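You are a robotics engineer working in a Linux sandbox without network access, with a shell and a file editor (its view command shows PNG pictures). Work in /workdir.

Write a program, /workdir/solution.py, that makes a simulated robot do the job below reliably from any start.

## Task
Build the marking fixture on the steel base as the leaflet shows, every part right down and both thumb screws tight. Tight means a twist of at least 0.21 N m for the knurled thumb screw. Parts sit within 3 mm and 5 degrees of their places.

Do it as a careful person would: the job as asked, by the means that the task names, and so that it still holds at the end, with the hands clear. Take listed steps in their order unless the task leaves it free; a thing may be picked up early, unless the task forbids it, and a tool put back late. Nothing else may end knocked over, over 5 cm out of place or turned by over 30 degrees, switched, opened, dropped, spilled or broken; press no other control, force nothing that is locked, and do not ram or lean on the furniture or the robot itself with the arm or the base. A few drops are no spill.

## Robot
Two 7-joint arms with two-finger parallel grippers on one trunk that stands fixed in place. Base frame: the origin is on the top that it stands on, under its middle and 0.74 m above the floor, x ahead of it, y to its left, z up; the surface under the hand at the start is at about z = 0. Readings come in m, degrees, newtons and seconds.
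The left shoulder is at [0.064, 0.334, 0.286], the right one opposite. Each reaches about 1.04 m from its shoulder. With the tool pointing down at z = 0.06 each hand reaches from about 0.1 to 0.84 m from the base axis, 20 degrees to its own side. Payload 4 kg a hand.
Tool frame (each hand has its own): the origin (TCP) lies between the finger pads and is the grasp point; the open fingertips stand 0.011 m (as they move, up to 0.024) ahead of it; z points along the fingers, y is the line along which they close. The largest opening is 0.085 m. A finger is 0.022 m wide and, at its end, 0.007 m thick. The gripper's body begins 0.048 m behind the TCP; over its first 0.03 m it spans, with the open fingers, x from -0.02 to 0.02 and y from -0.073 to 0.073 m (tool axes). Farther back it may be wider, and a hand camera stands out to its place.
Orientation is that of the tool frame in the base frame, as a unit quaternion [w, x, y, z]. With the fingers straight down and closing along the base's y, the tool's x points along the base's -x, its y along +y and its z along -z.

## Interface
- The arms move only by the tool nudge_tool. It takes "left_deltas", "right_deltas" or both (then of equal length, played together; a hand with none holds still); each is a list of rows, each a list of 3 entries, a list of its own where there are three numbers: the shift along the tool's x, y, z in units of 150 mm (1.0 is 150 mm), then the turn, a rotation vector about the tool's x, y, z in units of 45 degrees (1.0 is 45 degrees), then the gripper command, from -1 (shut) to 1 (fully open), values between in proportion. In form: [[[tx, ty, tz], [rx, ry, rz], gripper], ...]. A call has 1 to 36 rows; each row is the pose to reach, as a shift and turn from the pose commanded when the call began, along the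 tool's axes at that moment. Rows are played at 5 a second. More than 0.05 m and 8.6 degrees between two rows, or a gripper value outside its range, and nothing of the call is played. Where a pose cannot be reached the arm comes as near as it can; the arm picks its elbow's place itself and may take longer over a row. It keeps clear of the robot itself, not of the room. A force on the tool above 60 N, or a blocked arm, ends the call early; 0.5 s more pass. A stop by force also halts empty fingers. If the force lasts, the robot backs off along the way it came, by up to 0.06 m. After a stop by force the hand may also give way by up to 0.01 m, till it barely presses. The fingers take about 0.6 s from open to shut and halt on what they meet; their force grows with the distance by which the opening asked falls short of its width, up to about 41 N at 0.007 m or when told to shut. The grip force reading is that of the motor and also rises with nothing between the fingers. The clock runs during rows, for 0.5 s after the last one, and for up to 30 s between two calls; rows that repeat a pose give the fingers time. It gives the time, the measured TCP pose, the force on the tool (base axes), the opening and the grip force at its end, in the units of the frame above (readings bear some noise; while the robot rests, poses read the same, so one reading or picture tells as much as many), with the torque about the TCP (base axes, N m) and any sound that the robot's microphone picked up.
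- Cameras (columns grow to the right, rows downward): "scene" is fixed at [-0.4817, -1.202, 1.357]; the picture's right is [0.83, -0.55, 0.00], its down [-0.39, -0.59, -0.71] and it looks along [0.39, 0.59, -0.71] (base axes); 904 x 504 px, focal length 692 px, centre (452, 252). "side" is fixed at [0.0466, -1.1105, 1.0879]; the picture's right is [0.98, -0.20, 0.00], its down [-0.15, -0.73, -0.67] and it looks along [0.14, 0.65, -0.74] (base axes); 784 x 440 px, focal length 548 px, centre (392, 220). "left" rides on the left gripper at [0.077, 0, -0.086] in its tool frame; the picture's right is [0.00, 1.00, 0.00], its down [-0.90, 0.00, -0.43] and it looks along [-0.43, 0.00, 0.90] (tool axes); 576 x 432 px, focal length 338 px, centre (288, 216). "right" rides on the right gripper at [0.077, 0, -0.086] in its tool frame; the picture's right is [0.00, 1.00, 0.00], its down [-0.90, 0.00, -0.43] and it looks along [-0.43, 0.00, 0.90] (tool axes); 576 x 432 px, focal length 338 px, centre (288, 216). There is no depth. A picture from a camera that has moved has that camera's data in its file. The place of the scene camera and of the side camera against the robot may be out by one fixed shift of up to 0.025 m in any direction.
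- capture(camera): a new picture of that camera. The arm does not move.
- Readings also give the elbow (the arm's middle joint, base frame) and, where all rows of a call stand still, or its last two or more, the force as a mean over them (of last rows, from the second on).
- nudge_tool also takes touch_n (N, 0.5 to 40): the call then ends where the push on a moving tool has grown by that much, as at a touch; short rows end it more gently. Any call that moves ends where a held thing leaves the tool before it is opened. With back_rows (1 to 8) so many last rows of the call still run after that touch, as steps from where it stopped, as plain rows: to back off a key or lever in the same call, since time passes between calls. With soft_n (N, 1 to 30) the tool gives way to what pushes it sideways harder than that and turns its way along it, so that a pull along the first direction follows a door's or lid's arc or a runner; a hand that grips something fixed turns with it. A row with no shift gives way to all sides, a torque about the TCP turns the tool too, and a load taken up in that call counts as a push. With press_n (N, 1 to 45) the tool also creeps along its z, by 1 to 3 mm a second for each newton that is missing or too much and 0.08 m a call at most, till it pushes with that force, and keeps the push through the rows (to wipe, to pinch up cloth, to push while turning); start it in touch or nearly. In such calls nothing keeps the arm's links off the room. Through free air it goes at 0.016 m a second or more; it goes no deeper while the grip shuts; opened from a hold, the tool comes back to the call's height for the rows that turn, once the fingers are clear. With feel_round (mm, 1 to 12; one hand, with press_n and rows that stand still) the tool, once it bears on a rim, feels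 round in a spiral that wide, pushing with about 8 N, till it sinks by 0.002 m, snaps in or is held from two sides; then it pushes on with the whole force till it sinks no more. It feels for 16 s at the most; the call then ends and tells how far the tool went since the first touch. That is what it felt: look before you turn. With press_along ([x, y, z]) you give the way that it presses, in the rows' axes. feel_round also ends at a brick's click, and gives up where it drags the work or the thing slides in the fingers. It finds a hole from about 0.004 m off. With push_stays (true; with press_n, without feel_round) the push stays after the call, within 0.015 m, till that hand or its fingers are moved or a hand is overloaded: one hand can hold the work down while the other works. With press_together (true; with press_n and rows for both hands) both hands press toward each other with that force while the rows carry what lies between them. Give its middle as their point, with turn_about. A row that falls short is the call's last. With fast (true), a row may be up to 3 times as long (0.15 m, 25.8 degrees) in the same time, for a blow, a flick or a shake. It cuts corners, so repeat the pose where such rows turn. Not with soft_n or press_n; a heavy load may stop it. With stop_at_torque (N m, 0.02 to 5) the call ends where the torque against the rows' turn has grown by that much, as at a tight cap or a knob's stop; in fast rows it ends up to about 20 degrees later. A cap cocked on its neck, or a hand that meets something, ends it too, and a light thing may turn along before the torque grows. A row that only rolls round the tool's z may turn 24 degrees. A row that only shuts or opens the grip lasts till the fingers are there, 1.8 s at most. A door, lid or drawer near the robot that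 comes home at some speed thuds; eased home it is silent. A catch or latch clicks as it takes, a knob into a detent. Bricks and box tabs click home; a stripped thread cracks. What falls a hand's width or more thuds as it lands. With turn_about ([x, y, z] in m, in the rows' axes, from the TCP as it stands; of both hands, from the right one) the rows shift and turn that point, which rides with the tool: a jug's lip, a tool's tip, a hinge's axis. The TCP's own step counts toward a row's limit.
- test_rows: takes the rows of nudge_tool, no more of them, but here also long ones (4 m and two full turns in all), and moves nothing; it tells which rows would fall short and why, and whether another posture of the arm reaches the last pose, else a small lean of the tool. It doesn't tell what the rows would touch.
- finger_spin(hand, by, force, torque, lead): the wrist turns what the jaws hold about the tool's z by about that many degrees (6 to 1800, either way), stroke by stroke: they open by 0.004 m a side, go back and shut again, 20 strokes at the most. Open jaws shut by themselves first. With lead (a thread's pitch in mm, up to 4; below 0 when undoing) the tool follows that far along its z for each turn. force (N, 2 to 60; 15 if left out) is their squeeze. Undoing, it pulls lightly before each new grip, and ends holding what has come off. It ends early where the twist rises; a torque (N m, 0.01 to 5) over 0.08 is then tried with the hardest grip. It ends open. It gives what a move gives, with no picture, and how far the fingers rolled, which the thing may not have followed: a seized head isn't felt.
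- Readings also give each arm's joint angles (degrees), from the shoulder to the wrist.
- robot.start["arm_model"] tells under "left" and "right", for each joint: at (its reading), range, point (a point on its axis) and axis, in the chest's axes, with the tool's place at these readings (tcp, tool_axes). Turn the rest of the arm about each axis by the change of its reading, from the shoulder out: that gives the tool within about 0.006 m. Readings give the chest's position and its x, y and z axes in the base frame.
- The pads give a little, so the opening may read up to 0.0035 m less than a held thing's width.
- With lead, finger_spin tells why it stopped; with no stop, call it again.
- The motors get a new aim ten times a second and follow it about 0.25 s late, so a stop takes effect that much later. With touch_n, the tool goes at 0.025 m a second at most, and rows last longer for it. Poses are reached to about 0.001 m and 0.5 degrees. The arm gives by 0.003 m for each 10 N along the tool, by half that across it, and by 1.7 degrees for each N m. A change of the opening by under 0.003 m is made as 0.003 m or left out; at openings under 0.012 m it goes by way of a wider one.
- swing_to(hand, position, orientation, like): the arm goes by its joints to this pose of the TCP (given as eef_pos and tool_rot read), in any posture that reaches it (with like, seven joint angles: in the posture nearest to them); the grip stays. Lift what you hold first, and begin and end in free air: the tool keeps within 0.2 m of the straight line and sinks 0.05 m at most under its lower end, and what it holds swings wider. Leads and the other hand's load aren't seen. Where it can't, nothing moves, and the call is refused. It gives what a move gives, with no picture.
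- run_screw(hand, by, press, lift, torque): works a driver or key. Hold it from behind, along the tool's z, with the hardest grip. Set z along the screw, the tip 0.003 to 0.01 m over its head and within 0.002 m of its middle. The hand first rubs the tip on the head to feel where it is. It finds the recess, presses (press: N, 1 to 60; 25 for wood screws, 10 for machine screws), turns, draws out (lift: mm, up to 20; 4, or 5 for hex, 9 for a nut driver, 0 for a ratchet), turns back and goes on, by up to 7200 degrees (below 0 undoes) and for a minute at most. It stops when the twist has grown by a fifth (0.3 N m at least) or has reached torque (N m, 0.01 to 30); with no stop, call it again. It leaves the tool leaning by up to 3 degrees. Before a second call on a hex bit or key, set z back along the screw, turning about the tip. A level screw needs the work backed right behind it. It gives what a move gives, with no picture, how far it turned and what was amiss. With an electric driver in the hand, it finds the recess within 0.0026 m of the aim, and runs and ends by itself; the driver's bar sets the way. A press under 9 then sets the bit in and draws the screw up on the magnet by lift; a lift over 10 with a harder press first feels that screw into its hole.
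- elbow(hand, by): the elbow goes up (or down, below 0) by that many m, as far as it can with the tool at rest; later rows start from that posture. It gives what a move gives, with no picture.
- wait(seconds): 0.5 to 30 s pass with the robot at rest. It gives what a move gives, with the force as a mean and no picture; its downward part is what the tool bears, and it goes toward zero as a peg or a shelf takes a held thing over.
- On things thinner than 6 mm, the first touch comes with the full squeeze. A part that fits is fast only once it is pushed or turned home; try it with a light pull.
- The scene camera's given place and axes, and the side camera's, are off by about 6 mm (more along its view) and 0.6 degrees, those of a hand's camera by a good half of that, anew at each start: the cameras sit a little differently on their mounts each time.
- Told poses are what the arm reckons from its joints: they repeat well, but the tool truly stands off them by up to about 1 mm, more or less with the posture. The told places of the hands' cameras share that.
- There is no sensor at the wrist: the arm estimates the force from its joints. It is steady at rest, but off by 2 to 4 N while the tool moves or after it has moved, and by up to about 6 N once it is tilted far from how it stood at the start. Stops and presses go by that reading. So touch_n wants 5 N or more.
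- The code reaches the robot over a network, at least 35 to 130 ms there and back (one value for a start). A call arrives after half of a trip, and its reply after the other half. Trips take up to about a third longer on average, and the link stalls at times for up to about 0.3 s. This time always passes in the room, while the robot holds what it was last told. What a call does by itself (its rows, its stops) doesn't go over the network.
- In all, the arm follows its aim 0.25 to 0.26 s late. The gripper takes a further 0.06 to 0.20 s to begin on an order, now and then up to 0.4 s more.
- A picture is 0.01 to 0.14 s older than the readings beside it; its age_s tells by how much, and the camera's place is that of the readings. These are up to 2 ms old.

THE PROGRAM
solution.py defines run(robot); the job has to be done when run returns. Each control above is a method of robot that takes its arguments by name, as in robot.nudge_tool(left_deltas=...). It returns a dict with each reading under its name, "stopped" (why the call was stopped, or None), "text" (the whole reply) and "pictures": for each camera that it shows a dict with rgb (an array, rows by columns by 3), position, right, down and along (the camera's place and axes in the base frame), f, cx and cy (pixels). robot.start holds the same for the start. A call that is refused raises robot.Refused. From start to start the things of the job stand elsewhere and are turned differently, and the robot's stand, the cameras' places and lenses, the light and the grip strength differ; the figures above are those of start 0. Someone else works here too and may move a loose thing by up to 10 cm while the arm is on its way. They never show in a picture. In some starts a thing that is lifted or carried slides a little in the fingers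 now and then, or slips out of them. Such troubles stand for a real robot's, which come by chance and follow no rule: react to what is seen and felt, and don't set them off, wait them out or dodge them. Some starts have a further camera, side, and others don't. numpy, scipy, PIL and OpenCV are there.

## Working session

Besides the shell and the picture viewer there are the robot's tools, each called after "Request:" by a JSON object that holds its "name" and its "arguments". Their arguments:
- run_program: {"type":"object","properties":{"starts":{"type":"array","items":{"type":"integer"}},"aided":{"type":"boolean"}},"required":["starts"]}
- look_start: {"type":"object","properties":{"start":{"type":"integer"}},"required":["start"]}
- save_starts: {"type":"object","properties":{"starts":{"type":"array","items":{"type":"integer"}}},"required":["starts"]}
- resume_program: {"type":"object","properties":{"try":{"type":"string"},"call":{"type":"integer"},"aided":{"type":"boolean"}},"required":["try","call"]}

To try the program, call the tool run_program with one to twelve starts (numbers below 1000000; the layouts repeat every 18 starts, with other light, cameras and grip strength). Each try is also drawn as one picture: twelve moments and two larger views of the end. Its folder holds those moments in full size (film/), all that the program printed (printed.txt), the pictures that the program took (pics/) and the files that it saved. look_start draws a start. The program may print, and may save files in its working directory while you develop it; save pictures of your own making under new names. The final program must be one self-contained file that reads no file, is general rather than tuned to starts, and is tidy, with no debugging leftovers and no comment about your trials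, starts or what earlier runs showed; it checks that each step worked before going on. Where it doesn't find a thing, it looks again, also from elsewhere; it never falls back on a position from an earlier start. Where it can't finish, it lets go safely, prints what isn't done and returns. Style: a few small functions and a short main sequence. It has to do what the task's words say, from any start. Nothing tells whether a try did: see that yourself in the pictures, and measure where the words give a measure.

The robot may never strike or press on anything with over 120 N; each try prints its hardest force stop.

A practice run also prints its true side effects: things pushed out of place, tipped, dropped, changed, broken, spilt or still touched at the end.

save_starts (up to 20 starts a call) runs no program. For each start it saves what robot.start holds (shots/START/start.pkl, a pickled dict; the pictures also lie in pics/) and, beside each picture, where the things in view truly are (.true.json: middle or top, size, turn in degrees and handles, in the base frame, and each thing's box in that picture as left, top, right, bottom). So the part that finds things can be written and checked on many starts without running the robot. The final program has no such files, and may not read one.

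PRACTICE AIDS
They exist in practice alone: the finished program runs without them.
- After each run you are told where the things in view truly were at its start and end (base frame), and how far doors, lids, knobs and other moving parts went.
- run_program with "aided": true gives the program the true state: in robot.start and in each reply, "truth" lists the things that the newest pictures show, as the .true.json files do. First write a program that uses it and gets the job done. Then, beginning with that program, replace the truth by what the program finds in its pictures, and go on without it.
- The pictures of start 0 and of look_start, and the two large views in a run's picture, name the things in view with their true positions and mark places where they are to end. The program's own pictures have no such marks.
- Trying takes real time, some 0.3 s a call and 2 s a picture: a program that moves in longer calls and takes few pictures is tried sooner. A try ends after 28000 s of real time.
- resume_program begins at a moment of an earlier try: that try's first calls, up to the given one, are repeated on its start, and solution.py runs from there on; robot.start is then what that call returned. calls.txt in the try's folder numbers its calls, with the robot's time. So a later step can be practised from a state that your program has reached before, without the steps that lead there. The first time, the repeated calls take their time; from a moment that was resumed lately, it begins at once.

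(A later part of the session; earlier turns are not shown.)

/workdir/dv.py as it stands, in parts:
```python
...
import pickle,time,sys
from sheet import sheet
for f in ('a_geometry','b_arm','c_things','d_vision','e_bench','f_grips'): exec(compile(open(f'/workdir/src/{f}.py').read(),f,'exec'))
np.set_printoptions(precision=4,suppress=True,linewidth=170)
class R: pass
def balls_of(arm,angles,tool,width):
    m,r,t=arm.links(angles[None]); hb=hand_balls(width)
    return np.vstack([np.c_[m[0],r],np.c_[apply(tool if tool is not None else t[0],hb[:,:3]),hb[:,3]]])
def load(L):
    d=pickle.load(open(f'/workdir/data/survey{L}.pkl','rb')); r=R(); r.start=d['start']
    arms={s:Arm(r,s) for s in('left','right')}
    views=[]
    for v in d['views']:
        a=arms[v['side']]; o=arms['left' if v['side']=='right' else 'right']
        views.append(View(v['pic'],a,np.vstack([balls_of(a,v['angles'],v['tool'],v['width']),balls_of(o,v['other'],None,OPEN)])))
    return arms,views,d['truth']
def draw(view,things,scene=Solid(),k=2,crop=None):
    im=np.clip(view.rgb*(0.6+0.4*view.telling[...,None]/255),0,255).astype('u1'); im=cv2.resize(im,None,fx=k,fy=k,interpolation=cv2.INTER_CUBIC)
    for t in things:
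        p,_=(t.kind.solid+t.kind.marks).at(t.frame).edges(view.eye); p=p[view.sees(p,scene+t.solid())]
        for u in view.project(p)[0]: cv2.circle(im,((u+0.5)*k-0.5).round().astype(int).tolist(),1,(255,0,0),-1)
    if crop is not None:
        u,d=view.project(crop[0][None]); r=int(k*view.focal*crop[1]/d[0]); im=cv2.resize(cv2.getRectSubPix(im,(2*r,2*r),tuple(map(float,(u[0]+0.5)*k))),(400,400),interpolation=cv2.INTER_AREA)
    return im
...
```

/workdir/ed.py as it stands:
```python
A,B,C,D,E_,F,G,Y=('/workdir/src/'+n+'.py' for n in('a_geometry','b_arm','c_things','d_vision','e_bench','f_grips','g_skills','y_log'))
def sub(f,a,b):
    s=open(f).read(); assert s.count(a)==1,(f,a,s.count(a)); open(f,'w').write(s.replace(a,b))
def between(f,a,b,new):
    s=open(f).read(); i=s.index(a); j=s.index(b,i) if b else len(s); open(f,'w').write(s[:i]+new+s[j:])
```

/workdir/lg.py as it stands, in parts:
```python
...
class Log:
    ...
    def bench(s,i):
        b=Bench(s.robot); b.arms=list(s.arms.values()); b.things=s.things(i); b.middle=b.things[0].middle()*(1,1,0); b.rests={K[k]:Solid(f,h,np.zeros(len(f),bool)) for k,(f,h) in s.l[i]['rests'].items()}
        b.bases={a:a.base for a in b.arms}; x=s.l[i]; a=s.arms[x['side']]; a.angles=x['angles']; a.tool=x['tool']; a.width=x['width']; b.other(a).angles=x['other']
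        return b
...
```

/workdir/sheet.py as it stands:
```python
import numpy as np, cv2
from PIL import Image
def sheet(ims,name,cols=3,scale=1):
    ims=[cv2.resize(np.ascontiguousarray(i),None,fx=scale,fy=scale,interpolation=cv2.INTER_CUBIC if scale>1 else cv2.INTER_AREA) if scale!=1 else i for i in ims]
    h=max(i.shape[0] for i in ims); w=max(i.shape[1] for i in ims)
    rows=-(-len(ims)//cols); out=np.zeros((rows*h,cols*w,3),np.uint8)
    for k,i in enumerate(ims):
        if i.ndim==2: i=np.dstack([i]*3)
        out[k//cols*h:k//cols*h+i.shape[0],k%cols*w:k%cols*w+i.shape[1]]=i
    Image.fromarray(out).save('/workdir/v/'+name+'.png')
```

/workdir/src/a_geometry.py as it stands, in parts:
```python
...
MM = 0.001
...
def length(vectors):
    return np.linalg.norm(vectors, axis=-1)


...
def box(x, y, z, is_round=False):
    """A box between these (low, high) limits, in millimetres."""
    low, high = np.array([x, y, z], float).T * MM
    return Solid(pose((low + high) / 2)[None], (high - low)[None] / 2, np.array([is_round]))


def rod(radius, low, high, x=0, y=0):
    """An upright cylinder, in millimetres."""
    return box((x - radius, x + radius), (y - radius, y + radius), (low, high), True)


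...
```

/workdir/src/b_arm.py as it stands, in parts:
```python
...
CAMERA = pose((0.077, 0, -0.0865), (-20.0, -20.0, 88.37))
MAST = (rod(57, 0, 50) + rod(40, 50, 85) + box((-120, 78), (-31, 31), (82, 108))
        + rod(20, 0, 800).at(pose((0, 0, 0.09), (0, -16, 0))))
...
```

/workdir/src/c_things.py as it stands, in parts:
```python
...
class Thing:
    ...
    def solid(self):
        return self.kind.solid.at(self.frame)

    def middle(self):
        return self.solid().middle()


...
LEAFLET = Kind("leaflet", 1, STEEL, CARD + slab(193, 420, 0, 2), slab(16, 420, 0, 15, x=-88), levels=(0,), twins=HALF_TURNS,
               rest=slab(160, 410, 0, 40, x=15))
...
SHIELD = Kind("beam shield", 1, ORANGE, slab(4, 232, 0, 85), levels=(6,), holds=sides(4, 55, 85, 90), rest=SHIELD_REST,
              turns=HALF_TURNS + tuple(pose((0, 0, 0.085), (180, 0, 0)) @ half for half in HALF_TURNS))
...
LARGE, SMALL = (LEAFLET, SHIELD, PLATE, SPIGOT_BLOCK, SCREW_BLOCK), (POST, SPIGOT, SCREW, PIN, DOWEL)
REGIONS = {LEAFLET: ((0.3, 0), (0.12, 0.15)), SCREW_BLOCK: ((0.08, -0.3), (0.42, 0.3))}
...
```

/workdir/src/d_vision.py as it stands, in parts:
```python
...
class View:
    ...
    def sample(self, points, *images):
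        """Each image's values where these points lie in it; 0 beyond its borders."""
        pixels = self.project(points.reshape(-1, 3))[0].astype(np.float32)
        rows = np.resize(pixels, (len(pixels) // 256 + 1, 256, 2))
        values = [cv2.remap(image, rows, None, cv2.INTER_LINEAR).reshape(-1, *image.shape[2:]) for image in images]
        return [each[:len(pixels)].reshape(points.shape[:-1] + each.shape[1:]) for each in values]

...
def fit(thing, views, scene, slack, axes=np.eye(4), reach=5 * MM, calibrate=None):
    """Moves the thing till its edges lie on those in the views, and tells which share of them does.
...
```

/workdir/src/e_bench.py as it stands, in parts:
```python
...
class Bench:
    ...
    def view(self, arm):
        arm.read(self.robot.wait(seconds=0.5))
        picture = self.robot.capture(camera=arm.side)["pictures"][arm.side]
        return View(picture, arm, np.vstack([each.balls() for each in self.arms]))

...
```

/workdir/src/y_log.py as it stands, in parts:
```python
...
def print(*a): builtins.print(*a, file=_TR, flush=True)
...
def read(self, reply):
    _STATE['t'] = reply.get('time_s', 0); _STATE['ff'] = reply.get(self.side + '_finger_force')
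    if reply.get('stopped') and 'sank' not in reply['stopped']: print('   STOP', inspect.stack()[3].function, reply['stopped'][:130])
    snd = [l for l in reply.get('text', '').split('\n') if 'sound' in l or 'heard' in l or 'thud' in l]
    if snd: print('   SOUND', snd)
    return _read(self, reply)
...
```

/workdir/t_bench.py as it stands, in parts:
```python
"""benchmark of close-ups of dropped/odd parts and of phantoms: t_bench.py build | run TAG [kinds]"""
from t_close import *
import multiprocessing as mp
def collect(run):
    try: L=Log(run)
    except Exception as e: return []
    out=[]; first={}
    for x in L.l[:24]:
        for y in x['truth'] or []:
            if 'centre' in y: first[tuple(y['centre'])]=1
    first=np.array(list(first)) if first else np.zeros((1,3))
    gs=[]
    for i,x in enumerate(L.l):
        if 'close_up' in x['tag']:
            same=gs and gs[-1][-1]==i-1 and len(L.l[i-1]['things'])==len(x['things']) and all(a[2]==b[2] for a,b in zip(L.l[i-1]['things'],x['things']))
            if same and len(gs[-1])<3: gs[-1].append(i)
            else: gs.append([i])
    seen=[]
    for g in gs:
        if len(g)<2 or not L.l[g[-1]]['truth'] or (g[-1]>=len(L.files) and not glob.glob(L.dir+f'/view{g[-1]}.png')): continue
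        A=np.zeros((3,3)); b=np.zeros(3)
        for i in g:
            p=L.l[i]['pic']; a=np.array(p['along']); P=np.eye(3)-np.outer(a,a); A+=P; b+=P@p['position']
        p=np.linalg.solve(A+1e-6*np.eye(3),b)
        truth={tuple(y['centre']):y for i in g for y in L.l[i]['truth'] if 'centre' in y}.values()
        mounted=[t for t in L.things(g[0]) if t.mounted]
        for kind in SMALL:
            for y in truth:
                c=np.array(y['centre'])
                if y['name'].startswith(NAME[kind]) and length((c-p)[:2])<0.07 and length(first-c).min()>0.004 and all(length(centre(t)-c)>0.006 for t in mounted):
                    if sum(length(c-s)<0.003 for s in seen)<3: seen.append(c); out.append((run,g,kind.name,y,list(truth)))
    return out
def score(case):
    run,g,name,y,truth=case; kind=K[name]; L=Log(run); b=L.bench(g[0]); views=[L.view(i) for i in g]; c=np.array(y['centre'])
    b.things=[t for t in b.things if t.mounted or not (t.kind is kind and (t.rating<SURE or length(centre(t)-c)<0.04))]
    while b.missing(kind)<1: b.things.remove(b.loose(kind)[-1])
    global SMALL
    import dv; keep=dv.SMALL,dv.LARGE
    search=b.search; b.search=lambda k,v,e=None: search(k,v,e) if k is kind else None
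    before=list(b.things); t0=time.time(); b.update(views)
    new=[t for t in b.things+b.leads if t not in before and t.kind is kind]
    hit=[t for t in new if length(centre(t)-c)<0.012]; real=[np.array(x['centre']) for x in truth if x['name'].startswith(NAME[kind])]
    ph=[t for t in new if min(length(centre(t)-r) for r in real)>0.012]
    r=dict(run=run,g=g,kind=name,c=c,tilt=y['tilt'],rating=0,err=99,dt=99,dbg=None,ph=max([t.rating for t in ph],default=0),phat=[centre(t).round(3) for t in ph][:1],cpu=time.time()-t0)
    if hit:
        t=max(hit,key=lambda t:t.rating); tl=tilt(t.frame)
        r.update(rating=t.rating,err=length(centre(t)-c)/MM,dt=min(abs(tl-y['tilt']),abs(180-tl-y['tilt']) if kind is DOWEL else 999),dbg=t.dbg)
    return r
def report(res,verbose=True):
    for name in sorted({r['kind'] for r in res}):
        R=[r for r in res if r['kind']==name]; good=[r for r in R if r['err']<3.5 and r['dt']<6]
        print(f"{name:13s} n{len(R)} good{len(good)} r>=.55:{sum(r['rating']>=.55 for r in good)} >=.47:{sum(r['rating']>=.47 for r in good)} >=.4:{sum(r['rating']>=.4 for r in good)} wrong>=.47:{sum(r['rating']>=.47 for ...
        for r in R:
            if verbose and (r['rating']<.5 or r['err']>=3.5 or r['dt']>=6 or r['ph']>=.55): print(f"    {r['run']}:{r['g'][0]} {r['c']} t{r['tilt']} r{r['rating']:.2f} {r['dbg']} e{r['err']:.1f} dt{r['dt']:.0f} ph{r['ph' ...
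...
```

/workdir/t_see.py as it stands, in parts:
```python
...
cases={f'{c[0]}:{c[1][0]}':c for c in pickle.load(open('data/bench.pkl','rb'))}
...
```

View /workdir/v/t.png

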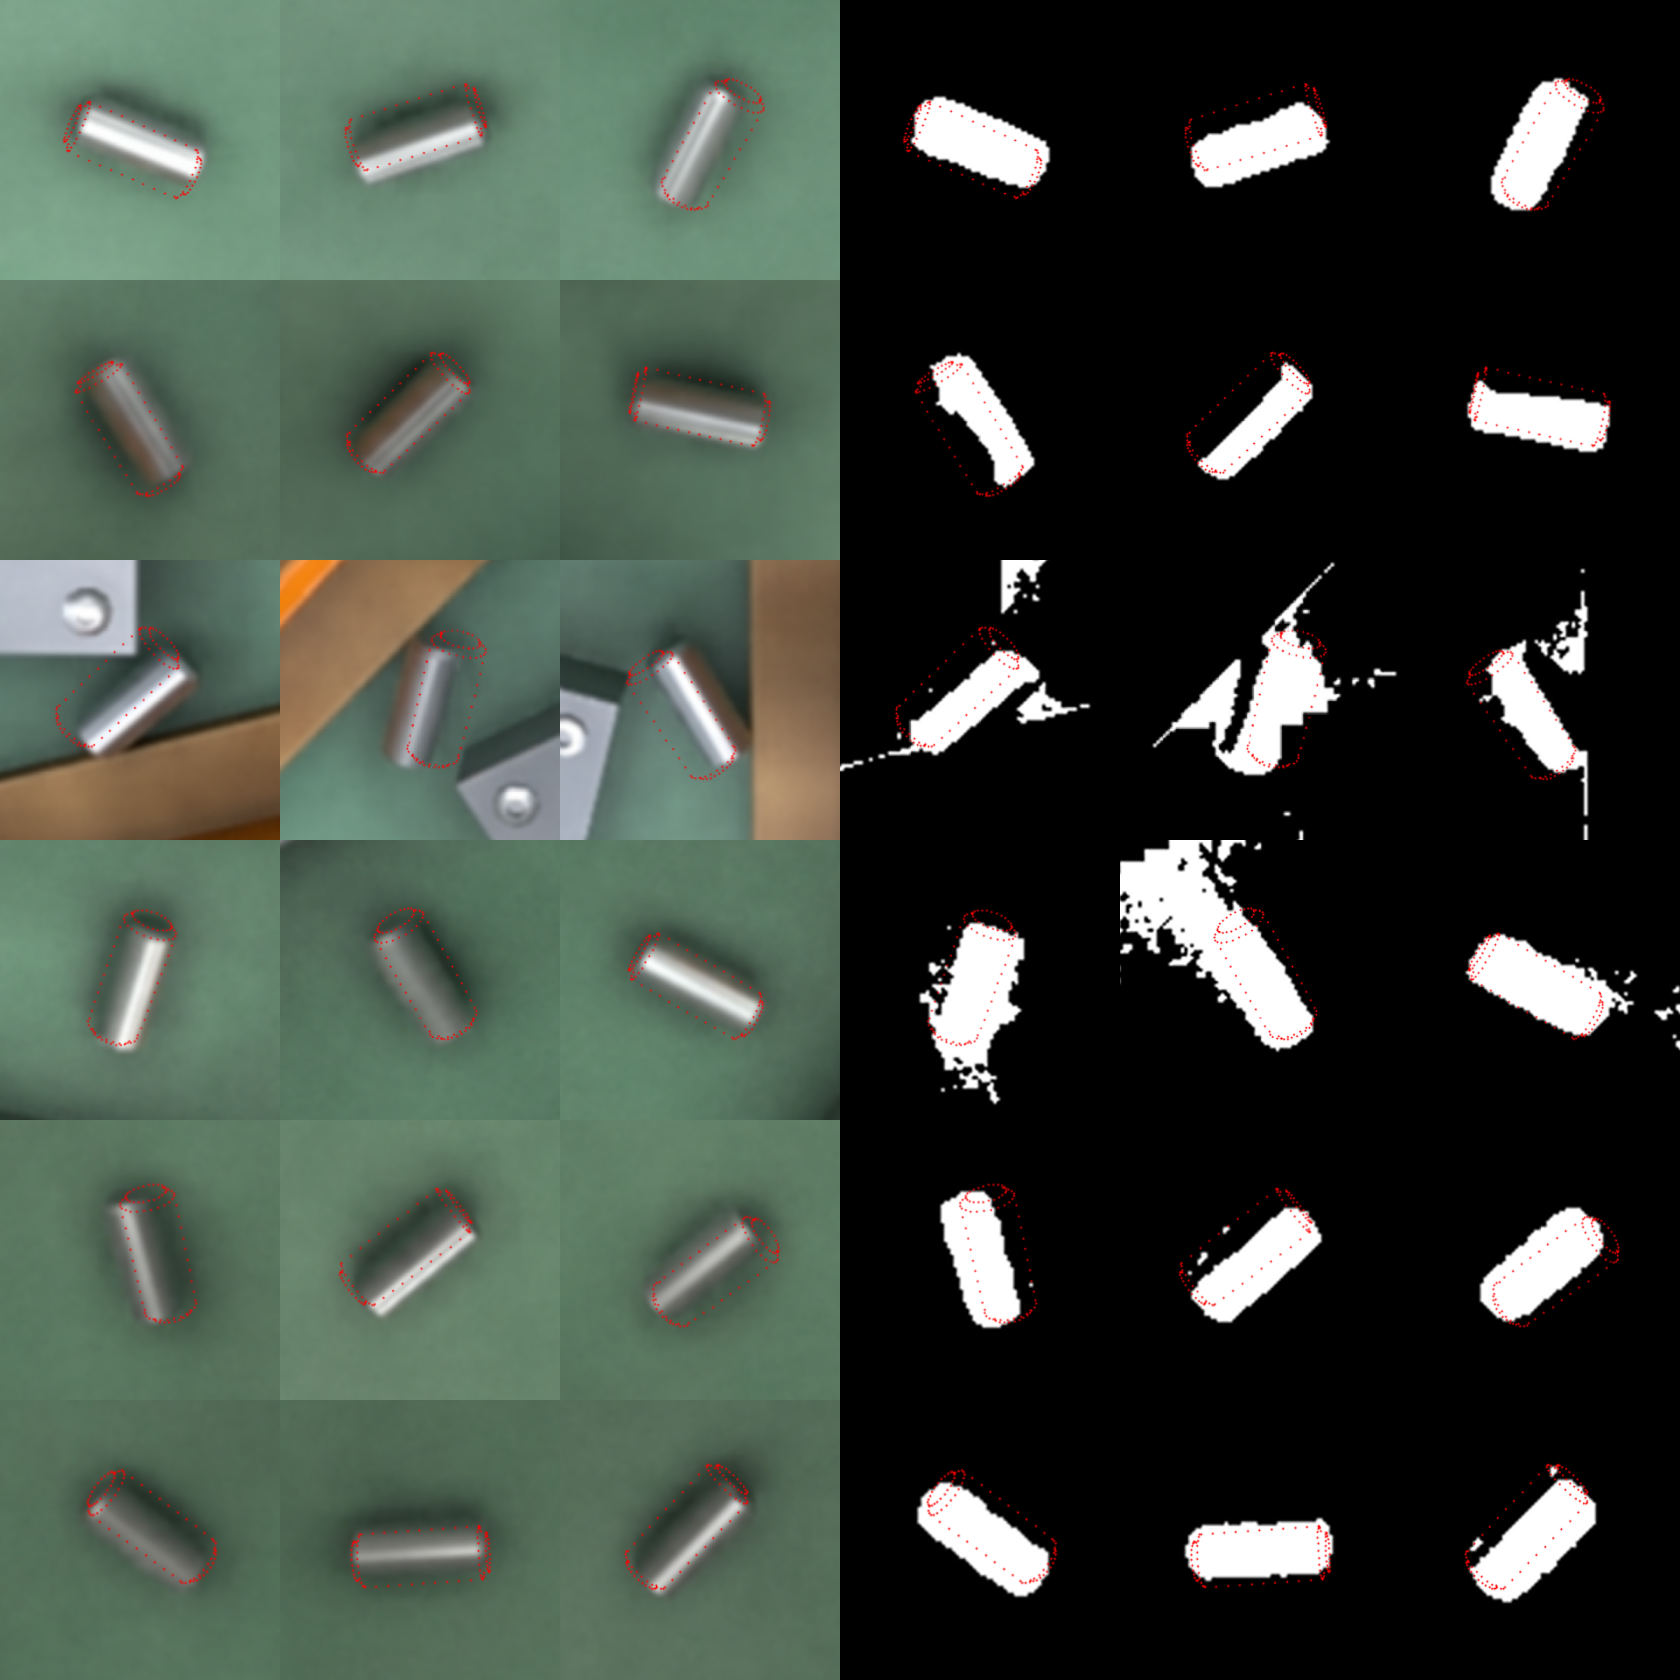

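```bash
cd /workdir && python - <<'EOF'
s=open('t_bench.py').read()
s=s.replace("and length(first-c).min()>0.004 and all(","and (length(first-c).min()>0.004 or (hash((run,g[0]))%14==0)) and all(")
s=s.replace("""    global SMALL
    import dv; keep=dv.SMALL,dv.LARGE
""","""    if 'l' in sys.argv[1]: REGIONS[kind]=(c[:2]-b.middle[:2],(0.04,0.04))
""")
s=s.replace("import multiprocessing as mp","import multiprocessing as mp,os")
s=s.replace("mean{np.mean([r['rating'] for r in R]):.3f}","mean{np.mean([r['rating'] for r in R]):.3f} err{np.mean([min(r['err'],6) for r in R]):.2f}")
open('t_bench.py','w').write(s)
s=open('dv.py').read()
s=s.replace("exec(compile(open(f'/workdir/src/{f}.py').read(),f,'exec'))","exec(compile(patched(open(f'/workdir/src/{f}.py').read()),f,'exec'))").replace("from sheet import sheet\n","""from sheet import sheet
import os
def patched(s):
    for name in os.environ.get('V','').split(','):
        for a,b in (eval(open('/workdir/variants.py').read())[name] if name else []): s=s.replace(a,b)
    return s
""")
open('dv.py','w').write(s)
open('variants.py','w').write('''{
'clip':[("best = (np.sqrt(peaks) *","best = (np.sqrt(np.minimum(peaks, 1)) *")],
'clip15':[("best = (np.sqrt(peaks) *","best = (np.sqrt(np.minimum(peaks, 1.5)) *")],
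'chroma2':[("    slopes = length(colours[:, 6:]","    colours = 2 * colours - colours.mean(2, keepdims=True)\\n    slopes = length(colours[:, 6:]")],
'chroma3':[("    slopes = length(colours[:, 6:]","    colours = 3 * colours - 2 * colours.mean(2, keepdims=True)\\n    slopes = length(colours[:, 6:]")],
'dim':[("    slopes = length(colours[:, 6:]","    colours = 2.5 * colours - 2 * colours.mean(2, keepdims=True)\\n    slopes = length(colours[:, 6:]"),("0.1 * colours.mean((1, 2))","0.2 * colours.mean((1, 2))")],
}''')
EOF
export OMP_NUM_THREADS=1 PYTHONHASHSEED=0; python t_bench.py build 022,024,026,038,039; for v in "" clip chroma2 clip,chroma2 clip,chroma3 dim; do echo "V=$v"; V=$v python t_bench.py ql x dowel; done
```

```text
327 Counter({'thumb screw': 95, 'spigot': 74, 'brass pin': 70, 'dowel': 60, 'grooved post': 28})
V=
dowel         n60 good50 r>=.55:43 >=.47:48 >=.4:50 wrong>=.47:0 ph>=.55:0 >=.47:0 mean0.595 err1.94 cpu1.3
V=clip
dowel         n60 good52 r>=.55:44 >=.47:48 >=.4:51 wrong>=.47:1 ph>=.55:0 >=.47:0 mean0.600 err1.77 cpu1.4
V=chroma2
dowel         n60 good50 r>=.55:43 >=.47:48 >=.4:50 wrong>=.47:2 ph>=.55:0 >=.47:0 mean0.603 err1.80 cpu1.4
V=clip,chroma2
dowel         n60 good52 r>=.55:45 >=.47:51 >=.4:52 wrong>=.47:1 ph>=.55:0 >=.47:0 mean0.611 err1.68 cpu1.4
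V=clip,chroma3
dowel         n60 good53 r>=.55:46 >=.47:52 >=.4:53 wrong>=.47:0 ph>=.55:0 >=.47:0 mean0.624 err1.60 cpu1.4
V=dim
dowel         n60 good52 r>=.55:45 >=.47:49 >=.4:52 wrong>=.47:0 ph>=.55:0 >=.47:0 mean0.572 err1.66 cpu1.6
```

```bash
cd /workdir && python - <<'EOF'
s=open('variants.py').read()[:-1]
s+='''
'mask':[("colours, free = view.sample(points[:, None] + steps[:, None] * across[:, None], view.rgb, view.free)","colours, free, m = view.sample(points[:, None] + steps[:, None] * across[:, None], view.rgb, view.free, view.masks[thing.kind.colour]); colours = np.dstack([colours, m * 0.1])")],
'side':[("colours, free = view.sample(points[:, None] + steps[:, None] * across[:, None], view.rgb, view.free)","colours, free, m = view.sample(points[:, None] + steps[:, None] * across[:, None], view.rgb, view.free, view.masks[thing.kind.colour]); inner = np.minimum(m[:, :-8], m[:, 8:]) / 255 * (thing.kind.is_round * (abs(ways[seen] @ thing.frame[:3, 2]) > 0.9))[:, None]"),("** 2)).argmax(1)","** 2) * (1 - 0.6 * inner)).argmax(1)")],
'side2':[("colours, free = view.sample(points[:, None] + steps[:, None] * across[:, None], view.rgb, view.free)","colours, free, m = view.sample(points[:, None] + steps[:, None] * across[:, None], view.rgb, view.free, view.masks[thing.kind.colour]); inner = np.minimum(m[:, :-8], m[:, 8:]) / 255 * (thing.kind.is_round * (abs(ways[seen] @ thing.frame[:3, 2]) > 0.9))[:, None]"),("    best = (np.sqrt","    peaks = np.minimum(peaks, 1.5) * (1 - 0.9 * inner)\\n    best = (np.sqrt")],
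'reach3':[("fit(thing, views, scene, (5, 5, 3, 10, 10, 10))","fit(thing, views, scene, (5, 5, 3, 10, 10, 10), reach=min(5 * MM, kind.solid.halves[:, 0].max() / 2))"),("* 2, 10), reach=4 * MM)","* 2, 10), reach=min(4 * MM, kind.solid.halves[:, 0].max() / 2))")],
}'''
open('variants.py','w').write(s)
EOF
export OMP_NUM_THREADS=1; for v in mask,clip side side,clip,chroma2 side2 side2,chroma2 reach3 reach3,clip,chroma3; do echo "V=$v"; V=$v python t_bench.py ql x dowel; done
```

```text
V=mask,clip
dowel         n60 good54 r>=.55:51 >=.47:53 >=.4:54 wrong>=.47:0 ph>=.55:0 >=.47:0 mean0.665 err1.47 cpu1.2
V=side
dowel         n60 good47 r>=.55:40 >=.47:45 >=.4:46 wrong>=.47:3 ph>=.55:0 >=.47:0 mean0.589 err2.11 cpu1.3
V=side,clip,chroma2
dowel         n60 good52 r>=.55:46 >=.47:51 >=.4:52 wrong>=.47:0 ph>=.55:0 >=.47:0 mean0.613 err1.60 cpu1.4
V=side2
dowel         n60 good54 r>=.55:45 >=.47:50 >=.4:54 wrong>=.47:0 ph>=.55:0 >=.47:0 mean0.596 err1.50 cpu1.3
V=side2,chroma2
dowel         n60 good54 r>=.55:46 >=.47:51 >=.4:54 wrong>=.47:0 ph>=.55:0 >=.47:0 mean0.605 err1.47 cpu1.4
V=reach3
dowel         n60 good50 r>=.55:44 >=.47:48 >=.4:49 wrong>=.47:1 ph>=.55:0 >=.47:0 mean0.602 err1.87 cpu1.3
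V=reach3,clip,chroma3
dowel         n60 good52 r>=.55:46 >=.47:51 >=.4:52 wrong>=.47:0 ph>=.55:0 >=.47:0 mean0.623 err1.64 cpu1.3
```

```bash
cd /workdir && python - <<'EOF'
from ed import *
sub(B,"MAST = (rod(57, 0, 50) + rod(40, 50, 85) + box((-120, 78), (-31, 31), (82, 108))","MAST = (rod(47, 0, 58) + rod(36, 58, 85) + box((-120, 74), (-31, 31), (82, 108))")
s=open('variants.py').read()[:-1]
s+='''
'brass':[("BRASS = ((0.0, -3, -1.5), (0.6, -0.36, 3))","BRASS = ((0.0, -3, -1.5), (0.85, -0.4, 3))")],
}'''
open('variants.py','w').write(s)
EOF
cat > t_tint2.py <<'EOF'
from t_see import *
ims=[]
for key in sys.argv[1:]:
    run,g,name,y,truth=cases[key]; L=Log(run); c=np.array(y['centre'])
    for i in g[:2]:
        v=L.view(i); r,gg,bb=np.moveaxis(np.log(v.rgb+4),-1,0); t=np.dstack([r-gg,bb-gg,gg])-v.arm.bench_tint
        ims.append(draw(v,[],k=2,crop=(c,0.07)))
        for ch,lo,hi in((0,0.2,1.0),(1,-0.8,0)):
            v.rgb=cv2.applyColorMap((np.clip((t[...,ch]-lo)/(hi-lo),0,0.999)*8).astype('u1')*36,cv2.COLORMAP_TURBO)[...,::-1].astype('f4'); v.telling=v.free*0+255
            ims.append(draw(v,[],k=2,crop=(c,0.07)))
bar=cv2.applyColorMap(np.repeat(np.arange(8,dtype='u1')*36,50)[None].repeat(400,0),cv2.COLORMAP_TURBO)[...,::-1]
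sheet(ims+[bar.copy()],'t',6,0.7)
EOF
python - <<'EOF'
import pickle
for c in pickle.load(open('/workdir/data/bench.pkl','rb')):
    if c[2]=='brass pin' and c[3]['centre'][2] not in (0.019,): print(c[0],c[1][0],c[3]['centre'],c[3]['tilt'],end=' | ')
EOF
```

```text
022_start30 140 [0.565, 0.231, 0.007] 90 | 022_start30 143 [0.565, 0.231, 0.007] 90 | 026_start54 111 [0.233, 0.036, 0.007] 90 | 026_start56 117 [0.142, 0.072, 0.007] 90 | 026_start56 120 [0.142, 0.072, 0.007] 90 | 026_start56 131 [0.585, 0.198, 0.006] 90 | 026_start56 135 [0.585, 0.197, 0.007] 90 | 026_start56 138 [0.585, 0.197, 0.007] 90 | 026_start56 146 [0.359, -0.042, 0.037] 0 | 026_start56 149 [0.359, -0.042, 0.037] 0 | 038_start68 93 [0.464, 0.161, 0.006] 90 | 038_start72 83 [0.233, 0.035, 0.007] 90 | 038_start74 122 [0.581, 0.33, 0.007] 90 | 038_start74 125 [0.581, 0.33, 0.007] 90 | 038_start74 136 [0.762, 0.244, 0.007] 90 | 038_start74 141 [0.605, 0.222, 0.007] 90 | 038_start75 86 [0.156, 0.148, 0.007] 90 | 038_start75 89 [0.156, 0.148, 0.007] 90 | 038_start75 93 [0.541, -0.419, 0.007] 90 | 039_start77 117 [0.359, 0.261, 0.007] 90 | 039_start77 120 [0.359, 0.261, 0.007] 90 | 039_start79 195 [0.051, -0.021, 0.006] 90 | 039_start79 210 [0.051, -0.021, 0.006] 90 | 039_start82 132 [0.445, -0.071, 0.007] 90 | 039_start82 136 [0.522, -0.387, 0.006] 90 | 039_start84 104 [0.6, 0.339, 0.007] 90 | 039_start84 107 [0.6, 0.339, 0.007] 90 | 039_start84 111 [0.606, 0.431, 0.007] 90 | 039_start85 127 [0.267, 0.358, 0.007] 90 | 039_start85 142 [0.267, 0.358, 0.007] 90 | 039_start85 157 [0.267, 0.358, 0.007] 90 | 039_start85 160 [0.289, 0.37, 0.006] 90 | 039_start86 103 [0.396, 0.348, 0.007] 90 | 039_start88 185 [0.46, 0.5, 0.007] 90 | 039_start88 188 [0.46, 0.5, 0.007] 90 | 039_start88 191 [0.46, 0.5, 0.007] 90 | 039_start88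 205 [0.373, 0.392, 0.035] 0 | 039_start88 211 [0.373, 0.392, 0.035] 0 | 039_start88 229 [0.373, 0.392, 0.035] 0 | 
```

```bash
cd /workdir && OMP_NUM_THREADS=1 python t_tint2.py 039_start88:211 039_start85:127 039_start86:103 039_start82:136 039_start77:117
```

```text
(no output)
```

View /workdir/v/t.png

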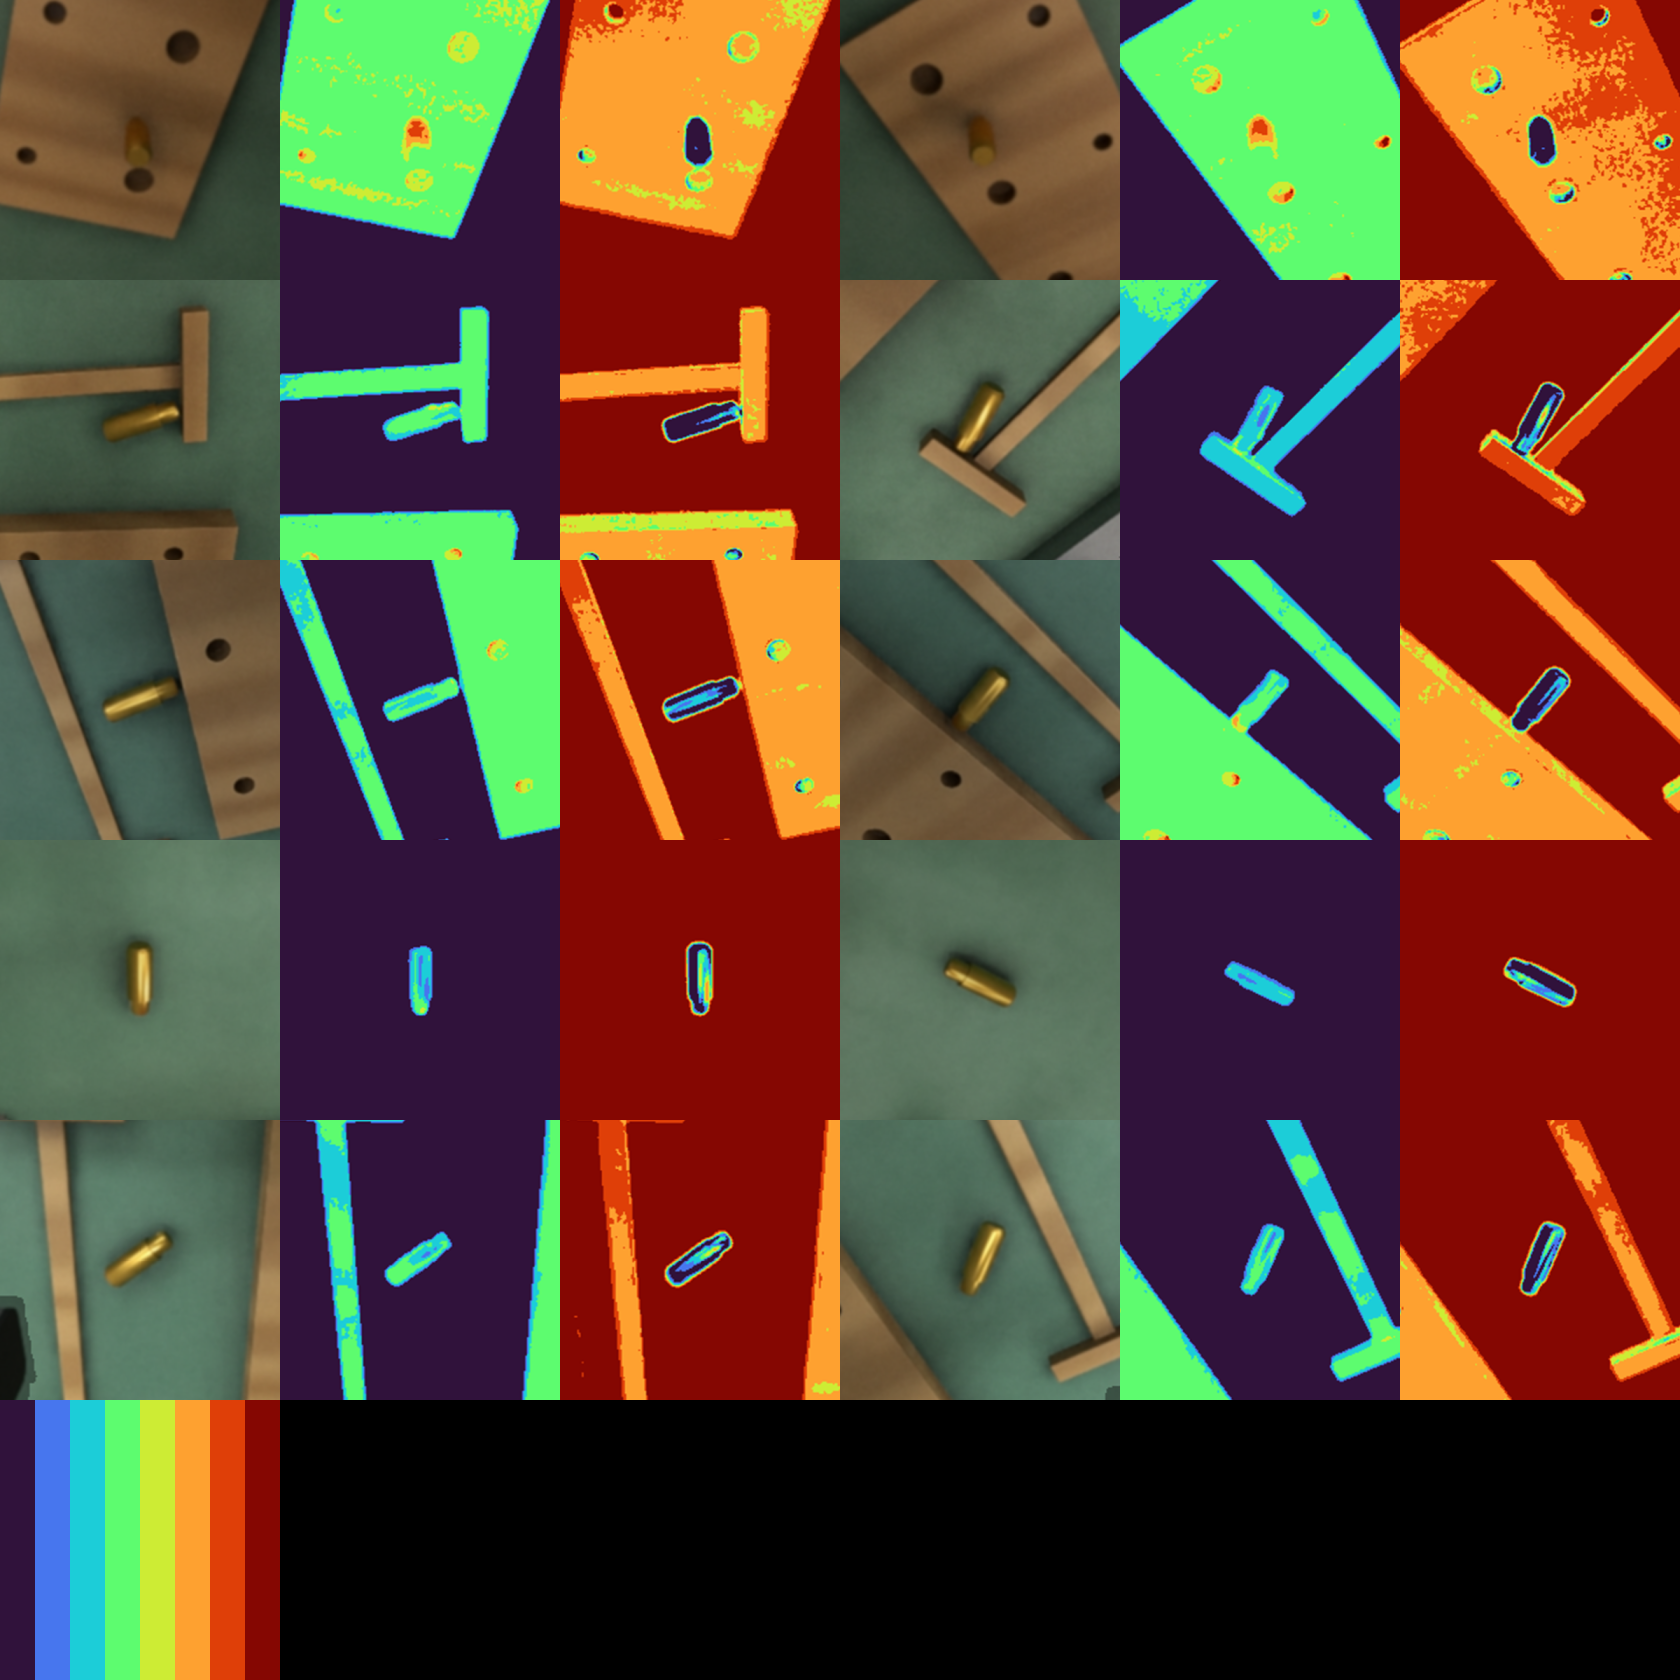

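```bash
cd /workdir && python - <<'EOF'
s=open('variants.py').read()[:-1]
s+='''
'brass':[("BRASS = ((0.0, -3, -1.5), (0.6, -0.36, 3))","BRASS = ((0.0, -3, -1.5), (0.9, -0.42, 3))"),("(thing.mounted or thing.kind is LEAFLET)]","(thing.mounted or thing.kind in (LEAFLET, SHIELD))]")],
}'''
open('variants.py','w').write(s)
EOF
export OMP_NUM_THREADS=1; (python t_bench.py q base > /tmp/b0.txt; V=mask,clip,brass python t_bench.py run m1 > /tmp/b1.txt; cat /tmp/b0.txt /tmp/b1.txt)
```

```text
Still running in the background as job /tmp/bash_jobs.1000/54dfd0299116 (pid 9857).
```

```bash
cat /tmp/bash_jobs.1000/54dfd0299116/stdout
```

```text
brass pin     n70 good64 r>=.55:60 >=.47:64 >=.4:64 wrong>=.47:0 ph>=.55:0 >=.47:4 mean0.655 err1.48 cpu2.6
dowel         n60 good48 r>=.55:41 >=.47:46 >=.4:48 wrong>=.47:2 ph>=.55:0 >=.47:7 mean0.596 err2.00 cpu3.1
grooved post  n28 good23 r>=.55:23 >=.47:23 >=.4:23 wrong>=.47:0 ph>=.55:2 >=.47:6 mean0.584 err1.79 cpu4.3
spigot        n74 good73 r>=.55:64 >=.47:70 >=.4:71 wrong>=.47:0 ph>=.55:1 >=.47:1 mean0.706 err1.21 cpu3.5
thumb screw   n95 good95 r>=.55:91 >=.47:95 >=.4:95 wrong>=.47:0 ph>=.55:0 >=.47:6 mean0.690 err0.92 cpu3.3
brass pin     n70 good67 r>=.55:67 >=.47:67 >=.4:67 wrong>=.47:2 ph>=.55:1 >=.47:2 mean0.689 err1.19 cpu2.7
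    039_start79:195 [ 0.051 -0.021  0.006] t90 r0.00 None e99.0 dt99 ph0.56 [ 0.046 -0.028  0.021]
    039_start85:127 [0.267 0.358 0.007] t90 r0.55 (0.55, 0.75, 0.0) e4.5 dt14 ph0.33
    039_start85:157 [0.267 0.358 0.007] t90 r0.57 (0.63, 0.85, 0.07) e1.7 dt9 ph0.00
dowel         n60 good53 r>=.55:51 >=.47:51 >=.4:53 wrong>=.47:1 ph>=.55:3 >=.47:16 mean0.662 err1.55 cpu2.6
    022_start21:28 [0.25  0.103 0.018] t0 r0.00 None e99.0 dt99 ph0.49
    022_start24:28 [0.25  0.053 0.018] t0 r0.00 None e99.0 dt99 ph0.00
    022_start27:35 [ 0.25  -0.163  0.018] t0 r0.43 (0.8, 0.06, 0.0) e1.1 dt0 ph0.35
    022_start27:44 [ 0.25  -0.163  0.018] t0 r0.00 None e99.0 dt99 ph0.48
    022_start27:50 [ 0.25  -0.163  0.018] t0 r0.00 None e99.0 dt99 ph0.39
    022_start35:28 [0.25  0.153 0.018] t0 r0.00 None e99.0 dt99 ph0.55
    024_start52:59 [ 0.17  -0.299  0.006] t90 r0.00 None e99.0 dt99 ph0.66 [ 0.131 -0.515  0.012]
    039_start80:35 [ 0.362 -0.142  0.006] t90 r0.49 (0.49, 0.58, 0.0) e8.2 dt42 ph0.46
    039_start80:41 [ 0.362 -0.142  0.006] t90 r0.46 (0.52, 0.49, 0.0) e0.5 dt0 ph0.51
    039_start88:43 [ 0.392 -0.036  0.006] t90 r0.74 (0.67, 0.9, 0.0) e2.0 dt0 ph0.56 [ 0.233 -0.183  0.015]
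    039_start88:56 [ 0.396 -0.043  0.006] t90 r0.68 (0.6, 0.86, 0.0) e0.5 dt0 ph0.55 [ 0.164 -0.205  0.007]
grooved post  n28 good24 r>=.55:23 >=.47:24 >=.4:24 wrong>=.47:1 ph>=.55:2 >=.47:3 mean0.639 err1.69 cpu3.8
    026_start56:170 [ 0.421 -0.497  0.018] t100 r0.49 (0.4, 0.67, 0.0) e9.2 dt10 ph0.54
    039_start81:184 [ 0.427 -0.454  0.047] t36 r0.00 None e99.0 dt99 ph0.42
    039_start81:187 [ 0.427 -0.454  0.047] t36 r0.00 None e99.0 dt99 ph0.45
    039_start81:193 [ 0.435 -0.412  0.047] t8 r0.60 (0.72, 0.58, 0.0) e0.4 dt0 ph0.56 [ 0.256 -0.28   0.075]
    039_start81:193 [ 0.427 -0.454  0.047] t36 r0.00 None e99.0 dt99 ph0.56 [ 0.256 -0.28   0.075]
spigot        n74 good72 r>=.55:65 >=.47:70 >=.4:71 wrong>=.47:0 ph>=.55:1 >=.47:3 mean0.711 err1.30 cpu3.6
    026_start54:72 [0.53  0.158 0.011] t0 r0.49 (0.67, 0.31, 0.0) e0.6 dt0 ph0.42
    026_start54:93 [0.505 0.198 0.011] t0 r0.00 None e99.0 dt99 ph0.65 [0.247 0.376 0.031]
    039_start83:124 [0.557 0.233 0.013] t28 r0.40 (0.68, 0.22, 0.0) e1.6 dt1 ph0.48
    039_start83:139 [0.557 0.233 0.013] t28 r0.42 (0.65, 0.29, 0.0) e2.1 dt1 ph0.41
    039_start88:153 [0.395 0.296 0.018] t159 r0.48 (0.67, 0.48, 0.0) e1.3 dt2 ph0.00
    039_start88:157 [0.551 0.346 0.011] t0 r0.00 None e99.0 dt99 ph0.00
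thumb screw   n95 good94 r>=.55:92 >=.47:94 >=.4:94 wrong>=.47:1 ph>=.55:0 >=.47:12 mean0.717 err0.96 cpu3.0
    026_start58:97 [ 0.28  -0.204  0.037] t65 r0.49 (0.71, 0.36, 0.0) e1.0 dt1 ph0.55
    038_start65:44 [ 0.548 -0.477  0.014] t90 r0.51 (0.47, 0.64, 0.0) e7.5 dt22 ph0.00
```

```bash
cd /workdir && cat > t_ph.py <<'EOF'
"""t_ph.py TAG THRESH: phantoms of a benchmark result"""
from t_see import *
res=[r for r in pickle.load(open(f'data/bench_{sys.argv[1]}.pkl','rb')) if r['ph']>=float(sys.argv[2])]
ims=[]; seen=[]
for r in sorted(res,key=lambda r:(r['kind'],-r['ph'])):
    c=r['phat'][0]
    if any(s[0]==r['run'] and length(s[1]-c)<0.02 for s in seen): continue
    seen.append((r['run'],c)); L=Log(r['run']); vs=[L.view(i) for i in r['g']]
    vs=[v for v in vs if v.sample(c[None],v.free)[0][0]==255][:2]
    for v in vs[:1]:
        v.telling=v.free; im=draw(v,[],k=3,crop=(c,0.05)); cv2.circle(im,(200,200),60,(255,0,0),1)
        cv2.putText(im,f"{r['kind'][-5:]} {r['ph']:.2f} n{len(vs)} d{length(v.eye-c):.2f}",(5,30),0,0.9,(255,255,0),2); ims.append(im)
sheet(ims[:42],'t',7,0.6)
EOF
OMP_NUM_THREADS=1 python t_ph.py m1 0.47
```

```text
(no output)
```

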